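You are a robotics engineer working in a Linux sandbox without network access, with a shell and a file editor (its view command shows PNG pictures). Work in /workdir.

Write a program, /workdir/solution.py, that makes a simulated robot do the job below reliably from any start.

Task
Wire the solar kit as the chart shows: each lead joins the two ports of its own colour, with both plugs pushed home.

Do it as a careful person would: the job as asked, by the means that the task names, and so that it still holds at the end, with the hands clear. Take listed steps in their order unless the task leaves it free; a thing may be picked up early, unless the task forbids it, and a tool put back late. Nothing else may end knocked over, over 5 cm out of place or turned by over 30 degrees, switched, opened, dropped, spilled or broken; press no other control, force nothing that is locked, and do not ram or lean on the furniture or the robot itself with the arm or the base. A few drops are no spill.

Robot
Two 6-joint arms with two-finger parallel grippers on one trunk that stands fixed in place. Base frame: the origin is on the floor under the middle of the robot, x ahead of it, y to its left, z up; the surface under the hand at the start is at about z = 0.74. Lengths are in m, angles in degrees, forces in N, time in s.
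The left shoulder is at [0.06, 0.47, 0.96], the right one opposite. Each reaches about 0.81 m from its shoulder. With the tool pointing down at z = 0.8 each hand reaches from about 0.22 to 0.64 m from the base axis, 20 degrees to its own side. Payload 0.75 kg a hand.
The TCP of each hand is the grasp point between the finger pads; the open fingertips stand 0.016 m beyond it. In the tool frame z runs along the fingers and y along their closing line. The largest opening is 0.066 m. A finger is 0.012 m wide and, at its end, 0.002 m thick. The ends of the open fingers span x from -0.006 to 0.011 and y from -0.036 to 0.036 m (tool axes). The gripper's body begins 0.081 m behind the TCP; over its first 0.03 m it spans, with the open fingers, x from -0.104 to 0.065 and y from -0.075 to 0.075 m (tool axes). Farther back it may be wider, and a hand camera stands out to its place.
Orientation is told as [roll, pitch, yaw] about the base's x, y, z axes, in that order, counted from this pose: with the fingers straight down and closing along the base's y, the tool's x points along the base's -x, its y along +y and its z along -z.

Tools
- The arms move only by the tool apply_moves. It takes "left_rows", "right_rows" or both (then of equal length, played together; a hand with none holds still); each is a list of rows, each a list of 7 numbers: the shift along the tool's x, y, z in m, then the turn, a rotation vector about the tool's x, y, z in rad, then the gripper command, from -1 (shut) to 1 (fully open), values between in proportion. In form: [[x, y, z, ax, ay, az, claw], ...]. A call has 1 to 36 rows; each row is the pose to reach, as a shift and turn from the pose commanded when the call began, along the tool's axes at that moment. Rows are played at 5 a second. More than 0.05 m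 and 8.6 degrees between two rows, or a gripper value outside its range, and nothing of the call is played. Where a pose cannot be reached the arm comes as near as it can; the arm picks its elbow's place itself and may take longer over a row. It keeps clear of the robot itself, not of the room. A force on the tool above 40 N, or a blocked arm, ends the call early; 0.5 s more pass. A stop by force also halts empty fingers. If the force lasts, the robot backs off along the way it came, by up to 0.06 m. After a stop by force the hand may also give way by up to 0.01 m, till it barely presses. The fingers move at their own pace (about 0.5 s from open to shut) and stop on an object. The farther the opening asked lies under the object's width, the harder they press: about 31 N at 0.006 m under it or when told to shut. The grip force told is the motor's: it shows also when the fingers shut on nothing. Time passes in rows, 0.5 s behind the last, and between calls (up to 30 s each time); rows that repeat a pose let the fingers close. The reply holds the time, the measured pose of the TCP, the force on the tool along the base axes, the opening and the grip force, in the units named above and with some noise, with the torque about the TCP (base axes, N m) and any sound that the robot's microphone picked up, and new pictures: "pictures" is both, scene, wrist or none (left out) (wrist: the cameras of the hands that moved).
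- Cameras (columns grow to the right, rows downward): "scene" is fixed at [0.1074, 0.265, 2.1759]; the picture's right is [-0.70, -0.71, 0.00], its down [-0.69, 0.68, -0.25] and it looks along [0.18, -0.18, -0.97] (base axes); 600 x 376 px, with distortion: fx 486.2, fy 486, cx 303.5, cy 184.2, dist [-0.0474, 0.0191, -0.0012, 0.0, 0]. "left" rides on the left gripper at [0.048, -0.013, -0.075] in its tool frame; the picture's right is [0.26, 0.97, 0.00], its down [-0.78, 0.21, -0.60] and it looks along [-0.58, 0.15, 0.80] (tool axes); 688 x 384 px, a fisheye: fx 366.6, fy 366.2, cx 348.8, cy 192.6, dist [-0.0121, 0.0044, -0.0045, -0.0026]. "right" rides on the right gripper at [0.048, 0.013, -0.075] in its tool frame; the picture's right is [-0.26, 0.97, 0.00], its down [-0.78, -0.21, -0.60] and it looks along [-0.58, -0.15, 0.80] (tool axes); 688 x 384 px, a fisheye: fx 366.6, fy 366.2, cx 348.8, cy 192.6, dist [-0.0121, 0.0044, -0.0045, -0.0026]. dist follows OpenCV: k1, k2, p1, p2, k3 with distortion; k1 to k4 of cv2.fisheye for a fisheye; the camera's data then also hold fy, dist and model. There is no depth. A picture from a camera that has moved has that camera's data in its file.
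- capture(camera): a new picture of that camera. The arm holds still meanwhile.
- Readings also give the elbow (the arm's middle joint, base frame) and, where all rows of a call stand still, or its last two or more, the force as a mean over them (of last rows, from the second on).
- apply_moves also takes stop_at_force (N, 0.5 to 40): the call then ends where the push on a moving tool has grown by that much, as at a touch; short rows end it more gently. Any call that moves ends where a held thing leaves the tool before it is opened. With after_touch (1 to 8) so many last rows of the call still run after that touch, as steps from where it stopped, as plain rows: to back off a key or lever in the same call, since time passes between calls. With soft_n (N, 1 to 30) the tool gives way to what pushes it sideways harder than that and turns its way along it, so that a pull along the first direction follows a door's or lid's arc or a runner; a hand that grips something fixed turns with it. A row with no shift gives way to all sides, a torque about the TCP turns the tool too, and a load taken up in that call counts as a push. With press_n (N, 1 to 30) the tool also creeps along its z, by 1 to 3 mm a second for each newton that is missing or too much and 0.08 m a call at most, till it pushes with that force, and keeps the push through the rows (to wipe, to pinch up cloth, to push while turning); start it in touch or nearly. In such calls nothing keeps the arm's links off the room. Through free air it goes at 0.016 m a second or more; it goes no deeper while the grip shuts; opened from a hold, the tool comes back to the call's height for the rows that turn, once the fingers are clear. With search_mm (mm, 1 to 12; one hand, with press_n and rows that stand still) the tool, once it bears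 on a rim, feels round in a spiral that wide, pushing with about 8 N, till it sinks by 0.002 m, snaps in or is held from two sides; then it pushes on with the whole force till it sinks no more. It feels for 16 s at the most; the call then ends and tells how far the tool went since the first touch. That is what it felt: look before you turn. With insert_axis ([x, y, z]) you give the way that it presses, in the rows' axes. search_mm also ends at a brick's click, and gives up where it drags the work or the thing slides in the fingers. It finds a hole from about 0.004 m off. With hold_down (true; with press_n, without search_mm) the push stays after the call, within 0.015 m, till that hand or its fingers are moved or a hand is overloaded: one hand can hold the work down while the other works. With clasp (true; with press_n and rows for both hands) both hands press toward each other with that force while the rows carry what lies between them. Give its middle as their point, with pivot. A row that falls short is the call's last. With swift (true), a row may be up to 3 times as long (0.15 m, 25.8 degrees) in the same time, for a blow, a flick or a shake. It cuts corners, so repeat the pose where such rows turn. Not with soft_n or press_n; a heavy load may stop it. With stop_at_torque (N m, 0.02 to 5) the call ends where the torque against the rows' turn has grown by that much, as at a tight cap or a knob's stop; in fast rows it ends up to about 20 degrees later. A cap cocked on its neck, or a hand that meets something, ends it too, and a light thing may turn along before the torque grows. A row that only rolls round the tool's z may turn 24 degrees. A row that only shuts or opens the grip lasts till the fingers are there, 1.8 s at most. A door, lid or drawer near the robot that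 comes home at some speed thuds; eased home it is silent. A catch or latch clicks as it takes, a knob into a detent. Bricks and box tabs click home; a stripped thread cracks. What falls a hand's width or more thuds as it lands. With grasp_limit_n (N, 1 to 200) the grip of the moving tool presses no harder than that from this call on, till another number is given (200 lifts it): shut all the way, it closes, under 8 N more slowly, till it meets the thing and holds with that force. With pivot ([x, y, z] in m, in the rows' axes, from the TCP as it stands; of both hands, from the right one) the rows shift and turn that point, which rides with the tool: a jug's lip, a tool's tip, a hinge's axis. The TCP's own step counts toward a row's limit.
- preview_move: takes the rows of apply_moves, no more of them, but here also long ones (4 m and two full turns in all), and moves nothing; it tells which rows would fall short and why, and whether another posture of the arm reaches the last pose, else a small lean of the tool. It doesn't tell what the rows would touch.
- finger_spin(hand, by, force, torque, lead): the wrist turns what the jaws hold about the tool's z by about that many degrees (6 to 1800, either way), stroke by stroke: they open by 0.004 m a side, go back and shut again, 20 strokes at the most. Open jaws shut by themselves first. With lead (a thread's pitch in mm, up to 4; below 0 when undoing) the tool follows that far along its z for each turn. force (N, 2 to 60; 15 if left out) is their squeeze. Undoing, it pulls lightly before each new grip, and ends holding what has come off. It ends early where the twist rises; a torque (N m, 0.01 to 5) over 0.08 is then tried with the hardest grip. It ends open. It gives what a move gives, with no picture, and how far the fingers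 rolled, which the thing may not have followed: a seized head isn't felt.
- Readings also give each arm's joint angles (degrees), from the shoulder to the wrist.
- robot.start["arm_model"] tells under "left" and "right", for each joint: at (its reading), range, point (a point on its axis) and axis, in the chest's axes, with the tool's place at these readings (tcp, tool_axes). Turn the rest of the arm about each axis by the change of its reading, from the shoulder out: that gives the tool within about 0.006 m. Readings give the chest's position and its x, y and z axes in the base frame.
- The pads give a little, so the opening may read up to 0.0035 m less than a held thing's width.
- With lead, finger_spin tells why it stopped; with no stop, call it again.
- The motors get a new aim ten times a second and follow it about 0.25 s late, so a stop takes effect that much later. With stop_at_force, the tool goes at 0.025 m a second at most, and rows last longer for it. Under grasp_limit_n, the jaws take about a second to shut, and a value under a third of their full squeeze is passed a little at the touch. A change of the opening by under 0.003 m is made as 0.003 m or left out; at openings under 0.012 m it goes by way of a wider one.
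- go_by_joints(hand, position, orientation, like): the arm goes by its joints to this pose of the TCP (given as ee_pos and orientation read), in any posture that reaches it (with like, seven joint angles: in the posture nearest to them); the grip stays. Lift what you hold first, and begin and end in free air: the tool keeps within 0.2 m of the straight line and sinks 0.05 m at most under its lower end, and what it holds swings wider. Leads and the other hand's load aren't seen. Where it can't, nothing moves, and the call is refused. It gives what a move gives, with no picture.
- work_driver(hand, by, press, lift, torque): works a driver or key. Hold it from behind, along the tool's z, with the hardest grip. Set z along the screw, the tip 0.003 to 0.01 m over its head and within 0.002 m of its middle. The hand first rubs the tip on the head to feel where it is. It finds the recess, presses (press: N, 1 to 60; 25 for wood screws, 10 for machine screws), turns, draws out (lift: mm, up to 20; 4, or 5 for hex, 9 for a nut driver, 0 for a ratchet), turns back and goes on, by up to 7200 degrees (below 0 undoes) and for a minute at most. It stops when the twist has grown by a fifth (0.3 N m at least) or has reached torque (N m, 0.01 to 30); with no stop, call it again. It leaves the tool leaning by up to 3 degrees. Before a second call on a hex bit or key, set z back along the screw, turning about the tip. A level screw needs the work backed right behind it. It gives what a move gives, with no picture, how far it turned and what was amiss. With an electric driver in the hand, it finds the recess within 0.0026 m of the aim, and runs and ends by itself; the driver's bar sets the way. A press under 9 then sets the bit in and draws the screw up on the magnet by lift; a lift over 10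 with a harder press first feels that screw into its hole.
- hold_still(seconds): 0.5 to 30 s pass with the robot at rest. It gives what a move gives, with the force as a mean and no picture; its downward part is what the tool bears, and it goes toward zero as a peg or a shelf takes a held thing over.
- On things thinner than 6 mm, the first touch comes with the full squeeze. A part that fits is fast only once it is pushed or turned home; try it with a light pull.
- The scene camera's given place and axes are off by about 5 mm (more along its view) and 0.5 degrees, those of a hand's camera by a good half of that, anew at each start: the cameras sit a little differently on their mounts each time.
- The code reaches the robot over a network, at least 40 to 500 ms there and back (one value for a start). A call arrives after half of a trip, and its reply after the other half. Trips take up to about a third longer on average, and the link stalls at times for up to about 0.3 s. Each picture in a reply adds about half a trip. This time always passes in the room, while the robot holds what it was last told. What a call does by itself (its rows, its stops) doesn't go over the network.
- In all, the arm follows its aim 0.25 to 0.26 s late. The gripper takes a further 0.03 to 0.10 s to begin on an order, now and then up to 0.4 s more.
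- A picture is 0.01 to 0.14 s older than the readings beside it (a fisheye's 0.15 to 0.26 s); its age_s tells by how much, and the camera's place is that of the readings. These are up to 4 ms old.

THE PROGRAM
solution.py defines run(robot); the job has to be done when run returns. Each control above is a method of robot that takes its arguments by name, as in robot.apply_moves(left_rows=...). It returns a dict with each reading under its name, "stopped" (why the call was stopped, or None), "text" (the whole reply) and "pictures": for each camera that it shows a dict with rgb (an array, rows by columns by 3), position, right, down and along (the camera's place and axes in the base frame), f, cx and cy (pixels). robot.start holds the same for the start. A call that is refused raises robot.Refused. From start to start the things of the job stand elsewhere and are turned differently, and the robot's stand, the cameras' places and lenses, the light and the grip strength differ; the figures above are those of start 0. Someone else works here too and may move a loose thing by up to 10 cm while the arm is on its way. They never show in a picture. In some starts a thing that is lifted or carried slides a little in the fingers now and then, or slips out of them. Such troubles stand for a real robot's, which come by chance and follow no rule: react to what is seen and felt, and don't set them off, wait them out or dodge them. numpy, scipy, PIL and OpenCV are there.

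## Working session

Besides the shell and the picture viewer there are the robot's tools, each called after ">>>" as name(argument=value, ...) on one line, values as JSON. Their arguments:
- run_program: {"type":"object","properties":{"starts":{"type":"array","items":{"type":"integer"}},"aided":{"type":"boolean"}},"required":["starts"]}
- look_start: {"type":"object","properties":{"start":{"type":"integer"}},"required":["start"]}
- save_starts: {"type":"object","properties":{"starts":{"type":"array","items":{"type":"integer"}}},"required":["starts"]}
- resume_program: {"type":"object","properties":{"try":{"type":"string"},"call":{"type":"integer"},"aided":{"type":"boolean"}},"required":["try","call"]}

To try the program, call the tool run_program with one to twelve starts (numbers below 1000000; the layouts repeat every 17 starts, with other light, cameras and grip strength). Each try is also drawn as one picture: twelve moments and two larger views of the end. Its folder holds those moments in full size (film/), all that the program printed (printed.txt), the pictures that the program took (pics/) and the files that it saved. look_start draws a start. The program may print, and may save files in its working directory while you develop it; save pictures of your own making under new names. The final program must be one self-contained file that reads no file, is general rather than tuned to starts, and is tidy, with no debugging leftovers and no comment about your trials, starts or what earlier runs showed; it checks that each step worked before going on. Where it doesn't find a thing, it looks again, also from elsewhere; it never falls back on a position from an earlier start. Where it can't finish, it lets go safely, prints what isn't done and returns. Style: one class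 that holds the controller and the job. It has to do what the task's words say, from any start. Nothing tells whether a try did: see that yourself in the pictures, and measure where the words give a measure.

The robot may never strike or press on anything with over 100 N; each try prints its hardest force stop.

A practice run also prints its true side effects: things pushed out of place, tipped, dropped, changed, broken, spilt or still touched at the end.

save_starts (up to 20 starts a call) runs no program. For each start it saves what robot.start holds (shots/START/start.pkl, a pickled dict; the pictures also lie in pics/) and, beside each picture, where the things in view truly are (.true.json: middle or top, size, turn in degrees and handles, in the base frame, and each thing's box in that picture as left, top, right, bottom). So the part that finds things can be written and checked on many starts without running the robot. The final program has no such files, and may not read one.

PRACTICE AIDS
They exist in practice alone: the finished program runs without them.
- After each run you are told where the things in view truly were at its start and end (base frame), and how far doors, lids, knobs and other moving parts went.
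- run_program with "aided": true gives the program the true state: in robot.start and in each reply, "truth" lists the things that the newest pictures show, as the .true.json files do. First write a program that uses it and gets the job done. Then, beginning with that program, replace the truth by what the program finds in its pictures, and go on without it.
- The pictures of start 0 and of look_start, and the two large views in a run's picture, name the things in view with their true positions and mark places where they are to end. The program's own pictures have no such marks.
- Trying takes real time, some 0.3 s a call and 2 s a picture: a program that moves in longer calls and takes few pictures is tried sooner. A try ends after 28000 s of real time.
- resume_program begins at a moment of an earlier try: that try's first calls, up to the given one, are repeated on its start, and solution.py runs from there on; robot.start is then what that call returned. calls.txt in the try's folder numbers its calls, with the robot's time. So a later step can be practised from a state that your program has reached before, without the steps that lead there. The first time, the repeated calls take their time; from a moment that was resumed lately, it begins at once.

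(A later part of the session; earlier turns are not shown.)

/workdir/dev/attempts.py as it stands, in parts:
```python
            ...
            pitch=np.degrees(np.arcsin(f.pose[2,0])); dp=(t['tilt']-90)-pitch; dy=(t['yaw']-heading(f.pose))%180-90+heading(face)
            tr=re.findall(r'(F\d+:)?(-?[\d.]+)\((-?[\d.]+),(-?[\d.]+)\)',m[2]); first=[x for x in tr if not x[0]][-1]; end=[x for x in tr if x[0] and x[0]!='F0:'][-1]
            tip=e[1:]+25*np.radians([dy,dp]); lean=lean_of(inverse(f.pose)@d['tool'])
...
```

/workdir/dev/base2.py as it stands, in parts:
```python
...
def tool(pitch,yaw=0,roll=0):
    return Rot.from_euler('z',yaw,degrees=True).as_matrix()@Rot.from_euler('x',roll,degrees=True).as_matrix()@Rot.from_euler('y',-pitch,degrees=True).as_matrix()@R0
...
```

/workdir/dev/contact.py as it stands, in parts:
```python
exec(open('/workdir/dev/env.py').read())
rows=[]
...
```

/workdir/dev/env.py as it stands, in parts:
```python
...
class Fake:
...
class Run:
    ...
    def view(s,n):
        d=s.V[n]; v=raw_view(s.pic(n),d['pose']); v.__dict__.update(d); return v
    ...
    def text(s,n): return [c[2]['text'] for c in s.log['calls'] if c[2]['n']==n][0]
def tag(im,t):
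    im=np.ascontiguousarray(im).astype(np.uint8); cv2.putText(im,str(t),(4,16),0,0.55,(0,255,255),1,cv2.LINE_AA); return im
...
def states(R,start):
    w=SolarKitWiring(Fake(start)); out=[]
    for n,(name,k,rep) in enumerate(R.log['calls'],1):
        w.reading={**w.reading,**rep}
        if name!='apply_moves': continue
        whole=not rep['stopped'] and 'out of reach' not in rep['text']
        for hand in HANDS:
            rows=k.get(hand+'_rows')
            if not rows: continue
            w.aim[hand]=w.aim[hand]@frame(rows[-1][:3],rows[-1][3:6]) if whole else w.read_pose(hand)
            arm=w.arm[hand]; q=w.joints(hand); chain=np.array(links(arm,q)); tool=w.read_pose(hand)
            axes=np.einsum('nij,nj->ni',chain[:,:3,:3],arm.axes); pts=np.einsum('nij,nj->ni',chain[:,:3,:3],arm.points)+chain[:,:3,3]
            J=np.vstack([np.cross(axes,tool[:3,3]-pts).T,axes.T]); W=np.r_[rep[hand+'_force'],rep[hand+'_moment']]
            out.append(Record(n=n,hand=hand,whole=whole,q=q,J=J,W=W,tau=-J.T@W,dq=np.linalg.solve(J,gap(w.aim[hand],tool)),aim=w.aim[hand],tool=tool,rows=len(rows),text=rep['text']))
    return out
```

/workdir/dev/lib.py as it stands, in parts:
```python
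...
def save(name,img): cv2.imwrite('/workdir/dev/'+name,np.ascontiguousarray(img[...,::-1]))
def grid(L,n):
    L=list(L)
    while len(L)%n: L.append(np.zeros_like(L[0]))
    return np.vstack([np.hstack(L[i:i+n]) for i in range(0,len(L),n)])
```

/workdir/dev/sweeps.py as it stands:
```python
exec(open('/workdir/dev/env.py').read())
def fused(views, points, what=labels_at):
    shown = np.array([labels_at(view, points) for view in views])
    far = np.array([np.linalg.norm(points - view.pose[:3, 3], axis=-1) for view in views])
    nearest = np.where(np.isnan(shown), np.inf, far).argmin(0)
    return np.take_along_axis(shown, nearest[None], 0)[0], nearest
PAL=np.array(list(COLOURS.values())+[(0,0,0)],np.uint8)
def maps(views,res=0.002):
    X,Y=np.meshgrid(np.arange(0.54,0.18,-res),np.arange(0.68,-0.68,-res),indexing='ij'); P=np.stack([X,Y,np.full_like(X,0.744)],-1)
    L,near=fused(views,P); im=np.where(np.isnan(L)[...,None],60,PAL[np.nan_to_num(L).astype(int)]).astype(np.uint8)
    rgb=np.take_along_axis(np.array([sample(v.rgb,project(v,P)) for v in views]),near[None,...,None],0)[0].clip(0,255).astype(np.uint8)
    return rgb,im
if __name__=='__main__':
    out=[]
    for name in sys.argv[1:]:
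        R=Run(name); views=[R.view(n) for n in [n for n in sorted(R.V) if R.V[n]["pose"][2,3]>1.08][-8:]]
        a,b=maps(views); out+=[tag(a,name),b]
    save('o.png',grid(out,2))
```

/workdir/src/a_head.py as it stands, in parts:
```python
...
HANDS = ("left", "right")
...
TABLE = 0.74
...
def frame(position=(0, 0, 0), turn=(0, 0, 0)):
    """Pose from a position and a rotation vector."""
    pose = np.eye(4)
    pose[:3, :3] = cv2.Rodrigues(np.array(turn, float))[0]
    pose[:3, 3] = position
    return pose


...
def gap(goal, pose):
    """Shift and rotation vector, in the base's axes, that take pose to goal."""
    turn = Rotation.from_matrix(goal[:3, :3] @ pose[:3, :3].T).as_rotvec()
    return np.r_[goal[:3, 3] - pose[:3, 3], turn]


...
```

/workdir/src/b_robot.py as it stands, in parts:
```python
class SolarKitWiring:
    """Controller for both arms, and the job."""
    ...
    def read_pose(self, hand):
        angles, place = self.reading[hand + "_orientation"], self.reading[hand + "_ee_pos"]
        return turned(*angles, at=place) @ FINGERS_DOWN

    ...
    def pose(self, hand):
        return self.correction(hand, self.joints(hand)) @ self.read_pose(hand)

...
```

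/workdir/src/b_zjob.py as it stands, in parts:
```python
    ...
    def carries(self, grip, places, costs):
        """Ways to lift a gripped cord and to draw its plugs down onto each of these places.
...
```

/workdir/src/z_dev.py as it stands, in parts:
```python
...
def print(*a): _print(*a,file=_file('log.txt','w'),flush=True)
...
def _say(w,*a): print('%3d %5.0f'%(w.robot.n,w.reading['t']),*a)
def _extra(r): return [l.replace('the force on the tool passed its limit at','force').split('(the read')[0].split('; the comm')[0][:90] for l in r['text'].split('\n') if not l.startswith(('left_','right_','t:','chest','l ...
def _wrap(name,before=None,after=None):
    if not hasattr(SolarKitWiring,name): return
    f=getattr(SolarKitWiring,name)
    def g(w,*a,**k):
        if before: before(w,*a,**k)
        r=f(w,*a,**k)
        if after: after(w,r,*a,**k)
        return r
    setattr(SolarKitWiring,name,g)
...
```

```bash
cd /workdir && cat > dev/t.py <<'EOF'
exec(open('/workdir/dev/env.py').read())
R=Run('019_start32')
S=states(R,32)
for s in S:
    if s.hand=='right' and (250<=s.n<=280): print(s.n,s.whole,s.rows,(s.tool[:3,3]*1000).round(),'aim-tool',(gap(s.aim,s.tool)[:3]*1000).round(),np.degrees(gap(s.aim,s.tool)[3:]).round(1),[l for l in s.text.split('\n') if not l.startswith(('left','right','t:','chest','truth'))])
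import collections
C=collections.Counter()
for d in glob.glob('/workdir/runs/01[89]*'):
    R=Run(d.split('/')[-1])
    for c in R.log['calls']:
        if c[0]=='apply_moves':
            for l in c[2]['text'].split('\n'):
                if not l.startswith(('left_','right_','t:','chest','truth','stops so','left joints','right joints')): C[re.sub(r'-?[\d.]+','#',l)]+=1
for k,v in C.most_common(): print(v,k)
EOF
python dev/t.py; awk '$1>=255 && $1<=286' runs/019_start32/log.txt | cut -c1-200
```

```text
250 True 28 [ 346. -567. 1032.] aim-tool [ 1. -1.  6.] [-0.3 -0.9  0.3] ['stops so far: 1, the hardest at 40 N']
253 True 8 [ 343. -412. 1039.] aim-tool [2. 2. 1.] [ 0.3 -0.1 -0.1] ['stops so far: 1, the hardest at 40 N']
256 True 6 [ 344. -253. 1039.] aim-tool [2. 2. 1.] [ 0.9  0.  -0.4] ['stops so far: 1, the hardest at 40 N']
259 True 8 [ 348.  -94. 1036.] aim-tool [-1.  2.  4.] [ 0.8  0.1 -0.1] ['stops so far: 1, the hardest at 40 N']
263 True 36 [ 444. -453.  849.] aim-tool [-0.  0. -3.] [ 0.2  0.2 -0.2] ['stops so far: 1, the hardest at 40 N']
264 True 2 [ 443. -453.  808.] aim-tool [ 1. -0. -1.] [ 0.1  0.2 -0.1] ['stops so far: 1, the hardest at 40 N']
266 True 4 [ 445. -453.  781.] aim-tool [ 0.  2. -2.] [ 0.2  0.5 -0.2] ['stops so far: 1, the hardest at 40 N']
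267 True 3 [ 445. -445.  769.] aim-tool [-0. -5. -5.] [ 0.1  0.2 -0.2] ['stops so far: 1, the hardest at 40 N']
268 True 3 [ 450. -445.  766.] aim-tool [ -6.  -9. -15.] [-0.4  1.4 -0.8] ['stops so far: 1, the hardest at 40 N']
269 True 3 [ 452. -445.  767.] aim-tool [ -8.  -8. -15.] [-0.4  1.8 -0.7] ['stops so far: 1, the hardest at 40 N']
270 False 3 [ 456. -443.  775.] aim-tool [0. 0. 0.] [0. 0. 0.] ['stops so far: 1, the hardest at 40 N']
271 True 5 [ 435. -460.  790.] aim-tool [15. 10. 30.] [ 0.  -0.6  0.2] ['stops so far: 1, the hardest at 40 N']
272 True 2 [ 438. -456.  857.] aim-tool [16. 12. 33.] [ 0.3 -1.2  0.5] ['stops so far: 1, the hardest at 40 N']
273 True 36 [ 334. -103. 1012.] aim-tool [13. 11. 28.] [0.7 0.4 0.5] ['stops so far: 1, the hardest at 40 N']
276 True 8 [ 334. -259. 1009.] aim-tool [12.  8. 30.] [ 1.4 -0.5  0.6] ['stops so far: 1, the hardest at 40 N']
279 True 6 [ 333. -419. 1013.] aim-tool [13.  9. 26.] [ 0.5 -0.6  0.4] ['stops so far: 1, the hardest at 40 N']
78 heard: snap
37 stopped in row # (right hand): the force on the tool passed its limit at # N (the readings are from after the stop); the commanded pose is now the measured one
20 stopped in row # (left hand): the force on the tool passed its limit at # N (the readings are from after the stop); the commanded pose is now the measured one
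1 right hand out of reach, approached as far as the arm can: row # (row #: the arm can't take that pose from this posture; short by # m and # degrees)
1 right hand out of reach, approached as far as the arm can: row # (row #: the arm would meet the robot's body; short by # m and # degrees)
1 left hand out of reach, approached as far as the arm can: row # (row #: joint # at its end (# is at the shoulder); short by # m and # degrees)
1 left hand out of reach, approached as far as the arm can: row # (row #: the arm would meet the robot's body; short by # m and # degrees)
261   508   sweep ora(447,-128|219*) whi(449,115|221*) gre(448,465|214) red(446,243|218*) blu(446,-376|220*) yel(449,368|219*) pur(263,-485|214)
262   508 CARRY right purple at [ 452. -453.] -165 len 242 to [ 246. -485.] worth 7.5/8.0
269   527      set_fingers r P[ 456. -446.  767.] miss[ -8.   -5.6 -11.9] F[-7.  4. 30.] op 15.0 
270   530      set_fingers r P[ 460. -444.  775.] miss[-12.   -7.5 -19.9] F[-2.  0.  0.] op 25.5 ["right hand out of reach, approached as far as the arm can: row 1 (row 1: the arm can't tak"]
284   550   sweep ora(448,-129|221*) whi(449,116|221*) gre(448,465|214) red(446,246|219*) blu(447,-376|222*) yel(449,369|218*) pur(447,-476|215*)
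285   550 CARRY left green at [237. 472.] -2 len 242 to [244.   6.] worth 5.2/-67.0
```

```bash
cd /workdir && cat > dev/sw.py <<'EOF'
# sw.py RUN:N ... : the sweep that ended nearest to call N
exec(open('/workdir/dev/sweeps.py').read().split("if __name__")[0])
out=[]
for a in sys.argv[1:]:
    name,n=a.split(':'); R=Run(name); e=min((e for e in R.log['events'] if e['kind']=='sweep'),key=lambda e:abs(e['n']-int(n)))
    a,b=maps([R.view(n) for n in e['views']]); b=np.ascontiguousarray(b); a=np.ascontiguousarray(a)
    px=lambda p:(int(round((0.68-p[1])/0.002)),int(round((0.54-p[0])/0.002)))
    for l in e['leads'].values():
        for p in l['points'][l['along']<0.001]: cv2.circle(b,px(p),0,(0,255,255),-1)
    for c in R.log['events']:
        if c['kind']=='carry' and 0<=c['n']-e['n']<3: cv2.circle(b,px(c['spot'][:3,3]),5,(255,0,255),1)
    out+=[tag(a,'%s %d'%(name,e['n'])),b]
save('o.png',grid(out,2))
EOF
python dev/sw.py 019_start32:232 019_start32:261 019_start32:284 019_start32:340
cat > dev/t.py <<'EOF'
exec(open('/workdir/dev/env.py').read())
for d in sorted(glob.glob('/workdir/runs/01[89]*')):
    R=Run(d.split('/')[-1]); start=int(d.split('start')[-1]); w=SolarKitWiring(Fake(start)); out=[]; watch=None
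    for name,k,rep in R.log['calls']:
        if name!='apply_moves': continue
        w.reading={**w.reading,**rep}
        for hand in HANDS:
            rows=k.get(hand+'_rows')
            if rep['stopped']: w.aim[hand]=w.read_pose(hand)
            elif rows: w.aim[hand]=w.aim[hand]@frame(rows[-1][:3],rows[-1][3:6])
        if 'out of reach' in rep['text']: print(d[-12:],rep['n'],[len(v) for v in k.values()],rep['stopped'],[l for l in rep['text'].split('\n') if 'out of reach' in l][0][:170])
        if len(k)==2 and rep['n']>40: out.append((rep['n'],*[np.linalg.norm(gap(w.aim[h],w.read_pose(h))[:3])*1000 for h in HANDS]))
    out=np.array(out); print(d[-12:],'worst',out[:,1:].max(0),out[out[:,1:].argmax(0),0],'last',out[-3:,1:].mean(0))
EOF
python dev/t.py
```

```text
/018_start11 worst [ 9.65 28.21] [291. 192.] last [2.96 4.32]
/018_start26 worst [22.46 19.2 ] [ 87. 415.] last [3.16 4.36]
/018_start32 worst [20.7  13.11] [509. 176.] last [5.11 2.68]
s/018_start4 worst [14.81  9.57] [ 43. 157.] last [3.63 6.55]
/019_start11 worst [17.67 15.94] [301. 186.] last [3.49 3.15]
/019_start14 worst [15.43 10.51] [195.  51.] last [3.26 5.41]
/019_start26 63 [2] None right hand out of reach, approached as far as the arm can: row 1 (row 1: the arm would meet the robot's body; short by 0.012 m and 0.0 degrees)
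/019_start26 150 [5] None left hand out of reach, approached as far as the arm can: row 4 (row 4: joint 2 at its end (1 is at the shoulder); short by 0.012 m and 1.0 degrees)
/019_start26 worst [24.43 17.68] [266. 100.] last [3.57 3.  ]
/019_start30 worst [27.37 10.37] [224. 254.] last [3.75 3.49]
/019_start32 270 [3] None right hand out of reach, approached as far as the arm can: row 1 (row 1: the arm can't take that pose from this posture; short by 0.0 m and 3.0 degrees)
/019_start32 worst [20.34 24.4 ] [300. 452.] last [4.52 1.7 ]
s/019_start4 174 [2] None left hand out of reach, approached as far as the arm can: row 1 (row 1: the arm would meet the robot's body; short by 0.005 m and 0.0 degrees)
s/019_start4 worst [17.2  14.91] [175. 127.] last [3.66 4.41]
```

View /workdir/dev/o.png

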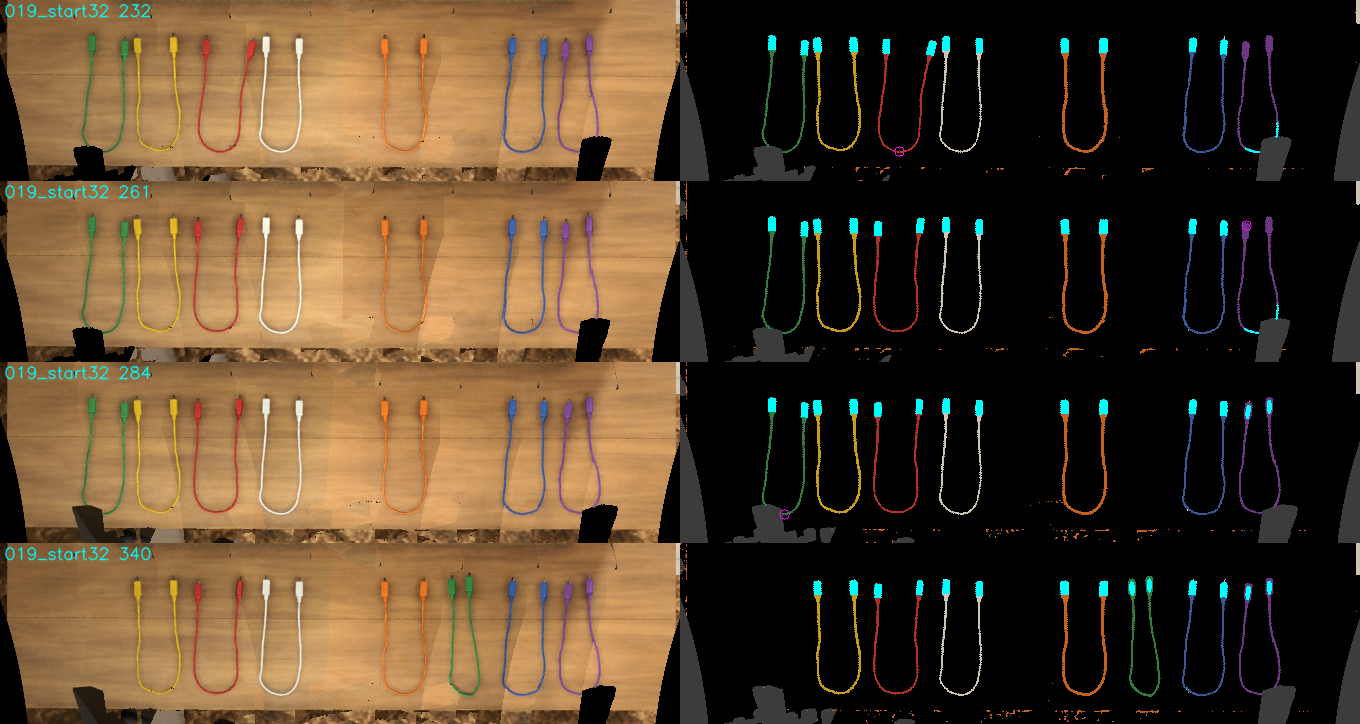

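```bash
cd /workdir && cat > dev/sum.sh <<'EOF'
#!/bin/sh
# sum.sh RUN... : only what is out of the ordinary
for r in "$@"; do echo "== $r"; python - runs/$r*/log.txt <<'PY'
import sys,re
L=open(sys.argv[1]).read().split('\n'); out=[]; carries=[]
for i,l in enumerate(L):
    s=l.replace('stopped in row','row').replace(' (left hand)','').replace(' (right hand)','')
    if ' CARRY ' in l and not any('ADVANCE' in x for x in L[:i]): p=l.split(); carries.append(p[3][0]+p[4][0].upper()+'>'+re.search(r'to \[\s*\S+\s+(\S+)\.\]',l).group(1)); continue
    if ' INSERT ' in l: ins=' '.join(l.split()[3:6])
    if ' push ' in l:
        if 'snap' in l and 'force' not in l: continue
        out.append(l[:4]+ins+' '+' '.join(s.split()[3:][-9:])[-150:]); continue
    if re.match(r'\s*\d+\s+\d+ (WIRED|PICK|INSERT|== ADV|  scan|  sweep|CAL)',l) or ' fit ' in l or ' DRAW' in l or not l.strip() or l.startswith('Sat') and 'cpu' not in l or l.startswith('Sun') and 'cpu' not in l: continue
    if 'set_fingers' in l and "['" not in l and '["' not in l: continue
    out.append(re.sub(r'\s+',' ',s)[:170])
print(len(carries),' '.join(carries)); print('\n'.join(out))
PY
done
EOF
chmod +x dev/sum.sh; dev/sum.sh 019_start4 019_start11 019_start26 019_start14 019_start30
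```

```text
== 019_start4
12 rP>-487 lW>129 rO>6 rB>-367 lR>491 lR>487 lO>-116 rO>-127 lG>0 rG>-246 lY>374 lR>242
174 301 close_in l P[ 239. -118. 761.] miss[-1.6 -2.5 -3.4] F[-5. 12. 6.] op 15.5 ['left hand out of reach, approached as far as the arm can: row 1 (row 1: the arm would 
the left hand was stopped on its way
435 right orange 4 F26:-2.4(0.0,-0.0)[7]['heard: snap', 'row 3: force 40 N '] F0:-2.4(0.1,-0.1)[3]
492 left white 41 F26:-1.1(0.6,0.9)[3]['heard: snap', 'row 2: force 40 N '] F0:-1.1(0.5,0.7)[13]
728 right purple -102 15.8(1.0,-0.3) 12.8(0.8,-0.6) 9.7(0.9,-0.1) 7.6(-0.8,0.1) F7:6.4(-0.6,0.5)[18] F12:6.1(-0.1,0.2)[26] F16:6.0(-0.1,0.2)[30] F0:5.5(-1.0,0.1)[15]
All leads are wired.
Sat Jan 2 00:45:41 2027 cpu 93 wired 14
== 019_start11
10 lG>476 lY>358 rB>-250 rP>-491 rW>118 rO>-130 rB>-372 lR>246 lG>-6 rG>-243
393 right orange -3 F12:3.5(-1.0,0.3)[31] F16:2.2(-1.1,0.6)[24] F20:2.4(-0.1,0.3)[5]['row 3: force 40 N '] F0:2.4(-0.1,0.2)[10]
396 691 STARTED orange
397 691 AGAIN orange
402 698 close_in r P[495. 3. 793.] miss[15.7 -8.6 1.2] F[2. 6. 1.] op 25.7 ['row 3: force 40 N ']
the right hand was stopped on its way
403 698 AGAIN orange
414 right orange -3 F12:6.4(-0.6,-0.1)[22] F16:6.4(-0.7,-0.0)[28] F20:6.8(-0.2,-0.1)[5]['row 3: force 40 N '] F0:6.7(-0.3,-0.1)[7]
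433 right orange -3 F12:6.8(-0.3,0.1)[12] F16:5.9(-0.6,0.2)[40] F20:5.5(0.3,0.8)[9]['row 3: force 40 N '] F0:5.6(0.2,0.8)[19]
the orange plug has slipped
439 750 PUT BACK right
445 760 REARRANGE orange False
459 775 CARRY right orange at [ 358. -124.] 6 len 153 to [314. -70.] worth 10.0/33.3
595 989 REARRANGE green False
609 1003 CARRY right green at [ 386. -214.] 21 len 116 to [ 350. -110.] worth 10.0/34.4
All leads are wired.
Sat Jan 2 00:48:56 2027 cpu 103 wired 14
== 019_start26
10 rP>-489 rP>-487 rP>-489 lW>129 lG>-1 lY>362 lR>252 rO>-119 rB>-359 rG>-246
the fingers did not get the purple cord alone
 63 92 close_in r P[239. 106. 767.] miss[-4.8 8.9 -8.1] F[ -4. -11. 6.] op 15.9 ['right hand out of reach, approached as far as the arm can: row 1 (row 1: the arm would m
the right hand was stopped on its way
150 258 let_go l P[255. -11. 795.] miss[ 6.4 -2.4 18.8] F[-3. 3. 1.] op 24.6 ['left hand out of reach, approached as far as the arm can: row 4 (row 4: joint 2 at its end'
359 right orange 1 F23:-1.1(0.3,0.6)[3]['heard: snap', 'row 3: force 40 N '] F0:-1.1(0.3,0.5)[23]
387 left white 186 F23:-0.9(0.5,1.2)[4]['heard: snap', 'row 3: force 40 N '] F0:-0.9(0.3,1.1)[13]
522 left red 73 F16:3.9(0.2,-0.2)[21] F20:3.0(0.0,-0.3)[26] F23:2.5(0.2,0.1)[2]['row 2: force 40 N '] F0:2.7(0.2,0.4)[4]
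525 830 STARTED red
526 830 AGAIN red
592 right blue -336 F20:0.6(0.1,0.2)[28] F23:-0.7(0.0,0.5)[37] F26:-2.1(-0.4,0.5)[5]['row 2: force 40 N '] F0:-1.8(-0.4,0.7)[7]
595 926 STARTED blue
596 926 AGAIN blue
658 left yellow 109 F23:0.5(-0.6,0.4)[32] F26:-0.1(-0.7,0.7)[37] F29:-0.6(-0.2,1.5)[2]['row 2: force 40 N '] F0:-0.6(-0.3,1.3)[3]
661 1010 STARTED yellow
662 1010 AGAIN yellow
677 1030 REARRANGE purple True
691 1044 CARRY right purple at [ 236. -472.] -2 len 242 to [ 242. -489.] worth 5.8/8.4
All leads are wired.
Sat Jan 2 00:43:56 2027 cpu 87 wired 14
== 019_start14
11 lR>494 rO>-127 rP>-487 lW>123 rB>-357 lG>-1 rG>-247 lY>366 lY>372 lY>366 lR>242
the yellow cord is not where it was
the yellow cord is not where it was
372 right orange 5 15.8(0.7,-0.2) 12.0(-0.9,-1.5) 10.1(1.2,0.4) 6.9(-1.3,-0.0) F7:5.8(-0.7,0.6)[12] F12:5.6(0.2,0.6)[12] F16:5.5(0.7,0.4)[28] F0:5.3(-0.8,0.4)[14]
528 left red 282 F26:-1.0(0.9,0.6)[2]['heard: snap', 'row 2: force 40 N '] F0:-1.1(0.9,0.7)[9]
612 right blue -332 F26:-1.8(1.4,-0.1)[36] F29:-1.9(0.1,0.2)[6]['row 2: force 40 N '] F0:-2.7(0.4,0.2)[16]['heard: snap']
618 1085 REARRANGE yellow True
632 1104 CARRY left yellow at [219. 416.] -17 len 242 to [243. 373.] worth 3.7/6.2
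638 1117 set_fingers l P[224. 425. 757.] miss[ 0.8 -5.5 -3.4] F[-0. 2. 2.] op 8.8 ['row 1: force 53 N ']
the fingers did not get the yellow cord alone
745 right purple -406 F20:1.6(0.7,-0.2)[31] F23:0.7(0.9,-0.2)[38] F26:0.3(-0.1,0.3)[7]['row 2: force 40 N '] F0:0.3(-0.0,0.5)[11]
748 1290 STARTED purple
749 1290 AGAIN purple
All leads are wired.
Sat Jan 2 00:46:07 2027 cpu 85 wired 14
== 019_start30
17 rP>-486 lR>488 rO>-123 rB>-368 rB>-370 rB>-373 lW>126 lW>125 lY>118 lR>238 lY>480 lW>122 lW>128 lG>3 rG>-250 rG>-248 lY>364
125 259 set_fingers r P[ 249. -421. 758.] miss[ 3.2 2.8 -2.9] F[ 2. -1. 6.] op 9.5 ['row 1: force 64 N ']
the fingers did not get the blue cord alone
147 299 set_fingers r P[ 262. -439. 758.] miss[ 2.4 5.1 -3.1] F[-0. 1. 0.] op 13.3 ['row 1: force 60 N ']
the fingers did not get the blue cord alone
the fingers did not get the white cord alone
the fingers did not get the white cord alone
417 862 set_fingers r P[239. -36. 760.] miss[-4.2 1. -2.7] F[-1. -1. -1.] op 7.6 ['row 1: force 43 N ']
the fingers did not get the green cord alone
619 right green -39 F23:-2.4(0.3,0.3)[4]['heard: snap', 'row 2: force 40 N '] F0:-2.4(0.3,0.3)[22]
725 right blue -75 16.5(0.6,-0.3) 12.1(-1.2,-0.2) 8.8(1.0,0.7) 7.0(-0.4,0.1) F7:6.5(-0.4,-0.3)[14] F12:6.1(-0.4,-0.5)[29] F16:5.9(-0.4,-0.9)[32] F0:6.3(0.1,-0.5)[4]
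845 right purple -111 3) 12.5(-0.3,-0.6) 10.0(1.6,-0.2) 9.4(0.8,-0.2) 7.7(-0.1,-0.5) F7:6.8(-0.3,-0.3)[20] F12:6.8(-0.4,-0.4)[27] F16:6.6(-0.4,-0.6)[34] F0:6.2(0.1,-0.3)[5]
860 right purple -111 15.0(0.7,0.8) 11.8(0.9,0.8) 8.8(-0.2,1.2) 7.4(-0.0,0.7) F7:6.4(-0.3,0.4)[14] F12:6.2(-0.2,0.2)[23] F16:6.0(-0.2,0.1)[27] F0:5.9(0.2,0.3)[4]
877 right purple -111 F23:-1.2(-0.0,1.1)[4]['heard: snap', 'row 3: force 40 N '] F0:-1.2(0.1,1.2)[14]
906 right purple -415 F16:1.4(-0.1,0.6)[31] F20:-0.0(-0.3,1.1)[34] F23:-1.6(-0.0,1.4)[5]['row 2: force 40 N '] F0:-1.3(0.0,1.6)[8]
909 1755 STARTED purple
910 1755 AGAIN purple
All leads are wired.
Sat Jan 2 00:54:05 2027 cpu 109 wired 14
```

```bash
cd /workdir && cat > dev/cords.py <<'EOF'
exec(open('/workdir/dev/env.py').read())
for name in sys.argv[1:]:
    R=Run(name); start=int(R.dir.split('start')[-1]); w=SolarKitWiring(Fake(start if start<37 else start%17)); w.errors=R.log['end']['errors']; w.face=R.log['end']['face']
    calls={c[2]['n']:c for c in R.log['calls']}
    for e in R.log['events']:
        if e['kind']!='carry': continue
        h=e['hand']; prev=None
        for n in range(e['n']+1,e['n']+12):
            if n not in calls or calls[n][0]!='apply_moves' or h+'_rows' not in calls[n][1]: continue
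            w.reading={**w.reading,**calls[n][2]}; P=w.pose(h); op=w.reading[h+'_opening']; F=np.array(w.reading[h+'_force']); up=P[2,:3]
            low=P[2,3]+0.016*up[2]+min(0.010*up[0],-0.002*up[0])-abs(up[1])*(op/2+0.0025)-TABLE
            if calls[n][1][h+'_rows'][0][6]==-1:
                st=re.search(r'limit at (\d+)',w.reading['text'])
                print('%2d %3d %s %s (%3.0f,%4.0f) lean %3.0f tilt %3.0f | before low %4.1f Fz %3.0f | after low %4.1f Fz %3.0f op %4.1f %s'%(start,n,h[0],e['colour'][:3],*P[:2,3]*1000,-np.degrees(np.arcsin(up[0])),np.degrees(np.arcsin(up[1])),prev[0]*1000,prev[1],low*1000,F[2],op*1000,st.group(1) if st else '')); break
            prev=(low,F[2])
EOF
python dev/cords.py 019_start{4,11,26,14,30,32} | sort -t'|' -k2.20n | cut -c1-120
```

```text
 4  62 r pur (227,   8) lean -30 tilt   0 | before low  0.1 Fz   3 | after low -0.5 Fz   5 op  2.1 
14 214 r gre (239, -25) lean  -0 tilt -12 | before low -1.4 Fz   3 | after low -0.5 Fz   7 op  3.1 
 4  90 l whi (287, -48) lean  -0 tilt   0 | before low -1.0 Fz   4 | after low -1.8 Fz   5 op  2.3 
 4 223 l ora (364, 122) lean  -0 tilt  -0 | before low -0.6 Fz   4 | after low -1.3 Fz   8 op  2.1 
14 158 r blu (224,-157) lean -30 tilt  -0 | before low -0.4 Fz   4 | after low -0.8 Fz   6 op  2.2 
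30 221 l whi (429,  -7) lean -15 tilt   1 | before low  0.4 Fz   4 | after low -0.0 Fz   5 op 11.4 
32  41 l gre (246, 474) lean -15 tilt   0 | before low -0.8 Fz   4 | after low -0.9 Fz   5 op  2.8 
 4 195 l red (240,-109) lean  31 tilt   0 | before low -1.5 Fz   5 | after low -0.7 Fz   5 op  2.1 
 4 251 r ora (248,-116) lean  -0 tilt -12 | before low  0.1 Fz   5 | after low  0.9 Fz   5 op  2.9 
32  69 l yel (278, 311) lean  -0 tilt  -0 | before low -0.6 Fz   5 | after low -0.7 Fz  10 op  2.1 
32 211 l whi (241, -14) lean  -0 tilt  12 | before low -1.3 Fz   5 | after low -0.7 Fz   7 op  3.2 
 4 307 r gre (246,   0) lean  -0 tilt -12 | before low -1.0 Fz   6 | after low  0.1 Fz   8 op  2.9 
11 149 r pur (228, 140) lean  45 tilt  -0 | before low -0.9 Fz   6 | after low -1.0 Fz   5 op  1.9 
11 206 r ora (512,-185) lean  44 tilt  12 | before low -0.2 Fz   6 | after low  1.4 Fz   6 op  2.5 
11 292 l gre (242, 458) lean -30 tilt   0 | before low -0.4 Fz   6 | after low -0.5 Fz   8 op  2.2 
14 101 r pur (257, 184) lean  45 tilt  -0 | before low -1.7 Fz   6 | after low -1.6 Fz   4 op  2.2 
26 200 l red (276,-130) lean -30 tilt  -0 | before low  0.8 Fz   6 | after low  0.8 Fz   5 op  2.2 
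30  41 r pur (292, 125) lean  30 tilt   0 | before low  1.8 Fz   6 | after low  1.8 Fz   6 op  2.3 
 4 279 l gre (257, 283) lean -15 tilt   0 | before low -1.0 Fz   7 | after low -1.0 Fz   9 op  2.1 
11  63 l gre (232, 252) lean -30 tilt   0 | before low -0.3 Fz   7 | after low -0.4 Fz   8 op  2.5 
11 177 r whi (238,-123) lean  45 tilt  -0 | before low -0.9 Fz   7 | after low -0.9 Fz   7 op  2.2 
26 257 r blu (230,-161) lean -30 tilt   0 | before low  1.4 Fz   7 | after low  1.4 Fz   8 op  2.3 
30 244 l yel (241, 159) lean -30 tilt  -0 | before low  0.9 Fz   7 | after low  1.1 Fz   6 op  2.3 
30 331 l whi (385,  52) lean   0 tilt  -0 | before low -0.0 Fz   7 | after low -0.2 Fz   7 op  4.9 
30 360 l whi (393, 147) lean   0 tilt  -0 | before low  0.1 Fz   7 | after low  0.1 Fz   6 op  2.3 
32 291 l gre (242, 480) lean  15 tilt  12 | before low -1.4 Fz   7 | after low -0.1 Fz   6 op  2.4 
11 320 r gre (242,  22) lean   0 tilt  12 | before low -1.3 Fz   8 | after low -0.2 Fz   7 op  3.1 
11 466 r ora (353,-124) lean   0 tilt   0 | before low -0.3 Fz   8 | after low -0.2 Fz   8 op  1.9 
14 130 l whi (257,   3) lean   0 tilt  -0 | before low  2.0 Fz   8 | after low  2.0 Fz  12 op  2.2 
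26 113 l whi (217,  15) lean  45 tilt   0 | before low  0.3 Fz   8 | after low  0.1 Fz   7 op  2.3 
30  69 l red (286, -42) lean  -0 tilt   0 | before low  0.2 Fz   8 | after low  0.4 Fz   8 op  2.7 
32 155 r pur (254, 107) lean -30 tilt  -0 | before low  0.6 Fz   8 | after low  0.3 Fz   6 op  2.1 
32 183 r blu (276,-279) lean   0 tilt  -0 | before low  0.1 Fz   8 | after low  0.1 Fz   7 op  2.4 
11 263 l red (413, 196) lean  -0 tilt  -0 | before low  0.2 Fz   9 | after low  0.1 Fz  10 op  2.5 
11 616 r gre (384,-215) lean  -0 tilt   0 | before low -0.2 Fz   9 | after low  0.0 Fz  10 op  1.9 
14  42 l red (274,-109) lean -30 tilt   0 | before low  2.5 Fz   9 | after low  2.3 Fz   8 op  2.2 
14  71 r ora (275,-401) lean  -0 tilt  -0 | before low -0.6 Fz   9 | after low -0.6 Fz   7 op  2.2 
26  41 r pur (233,  99) lean -30 tilt -12 | before low  1.4 Fz   9 | after low  4.2 Fz   7 op  0.0 
 4 335 l yel (238, 359) lean -30 tilt  -0 | before low -0.7 Fz  10 | after low -0.9 Fz  11 op  2.1 
 4 364 l red (243, 454) lean -30 tilt   0 | before low -0.2 Fz  10 | after low -0.2 Fz  11 op  2.1 
26  84 r pur (245,  81) lean -30 tilt   0 | before low  1.5 Fz  10 | after low  1.5 Fz   6 op  2.3 
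26 286 r gre (239,   2) lean -15 tilt -12 | before low  1.2 Fz  10 | after low  2.0 Fz   6 op  2.3 
32  98 l red (242, -33) lean -30 tilt  -1 | before low  2.2 Fz  10 | after low  2.2 Fz   8 op  2.1 
32 856 l red (378, 211) lean  -0 tilt  -0 | before low -0.7 Fz  10 | after low -0.8 Fz  10 op  2.4 
30 302 l yel (245, 127) lean   0 tilt -12 | before low  0.8 Fz  11 | after low  1.8 Fz   9 op  3.0 
32 240 l red (242, 246) lean  -0 tilt  12 | before low -0.9 Fz  11 | after low -0.2 Fz   7 op  3.2 
11  92 l yel (250, 223) lean   0 tilt -12 | before low -0.6 Fz  12 | after low -0.4 Fz   5 op  1.9 
11 235 r blu (233,-253) lean  45 tilt  -0 | before low -0.8 Fz  12 | after low -0.9 Fz  10 op  2.2 
26 142 l gre (255, 330) lean -15 tilt  -0 | before low  0.8 Fz  12 | after low  0.8 Fz  13 op  2.9 
32 126 r ora (292,-532) lean  -0 tilt  -0 | before low -0.1 Fz  12 | after low -0.2 Fz   3 op  3.8 40
 4 147 r blu (270,-270) lean  -0 tilt   0 | before low -0.0 Fz  13 | after low -0.1 Fz   9 op  2.5 
30 273 l red (247, 463) lean -30 tilt  -0 | before low  1.3 Fz  13 | after low  1.2 Fz  16 op  2.3 
30 417 r gre (238, -36) lean  45 tilt  -0 | before low  1.9 Fz  13 | after low  1.8 Fz  -1 op  7.6 43
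26 228 r ora (220,-290) lean -30 tilt   0 | before low  1.0 Fz  14 | after low  1.1 Fz  12 op  2.0 
26 697 r pur (239,-479) lean -30 tilt   0 | before low  1.0 Fz  14 | after low  1.1 Fz  15 op  2.2 
30 468 l yel (244, 474) lean  30 tilt   0 | before low  0.7 Fz  14 | after low  0.6 Fz  15 op  2.7 
11 120 r blu (256,-360) lean -15 tilt   0 | before low  0.1 Fz  15 | after low -0.0 Fz  14 op  2.8 
30 440 r gre (247, -46) lean -15 tilt  -0 | before low  2.4 Fz  16 | after low  2.4 Fz  14 op  2.7 
 4 118 r ora (348,-346) lean  -0 tilt  -0 | before low  0.5 Fz  17 | after low  0.3 Fz  14 op  2.3 
26 171 l yel (259, 242) lean   0 tilt  -0 | before low  0.7 Fz  17 | after low  0.8 Fz  15 op  2.3 
30 389 l gre (231, 305) lean -31 tilt  -0 | before low  1.3 Fz  19 | after low  1.4 Fz  15 op  2.3 
14 274 l yel (282, 354) lean  -0 tilt  -0 | before low  1.8 Fz  20 | after low  1.8 Fz  15 op  2.2 
32 559 r ora (360,-106) lean  -0 tilt  -0 | before low  0.3 Fz  21 | after low  0.3 Fz  20 op  2.4 
32 319 r gre (260,  20) lean   0 tilt  12 | before low -0.2 Fz  22 | after low -0.3 Fz  17 op  1.8 
14 186 l gre (272, 307) lean  -0 tilt  -0 | before low  1.8 Fz  24 | after low  1.8 Fz  30 op  2.4 
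30 198 l whi (427,  37) lean   0 tilt   1 | before low 13.9 Fz  24 | after low 13.4 Fz  22 op  0.0 
32 443 r ora (248,-139) lean   0 tilt -12 | before low -0.2 Fz  24 | after low  0.5 Fz  22 op  2.8 
14 638 l yel (224, 425) lean -30 tilt   0 | before low  2.6 Fz  26 | after low  2.3 Fz   2 op  8.8 53
30 125 r blu (249,-420) lean -15 tilt  -0 | before low  1.9 Fz  26 | after low  1.9 Fz   6 op  9.5 64
30 169 r blu (240,-414) lean -30 tilt -11 | before low  1.8 Fz  26 | after low  2.4 Fz  19 op  1.9 
14 303 l red (243, 455) lean -30 tilt   0 | before low  2.3 Fz  28 | after low  2.3 Fz  30 op  2.6 
30  97 r ora (288,-311) lean  -1 tilt   0 | before low  1.5 Fz  28 | after low  1.4 Fz  30 op  2.7 
32 269 r pur (456,-446) lean  -2 tilt  -0 | before low 10.2 Fz  29 | after low 11.0 Fz  30 op 15.0 
30 147 r blu (262,-439) lean  -0 tilt  -0 | before low  1.6 Fz  32 | after low  2.1 Fz   0 op 13.3 60
```

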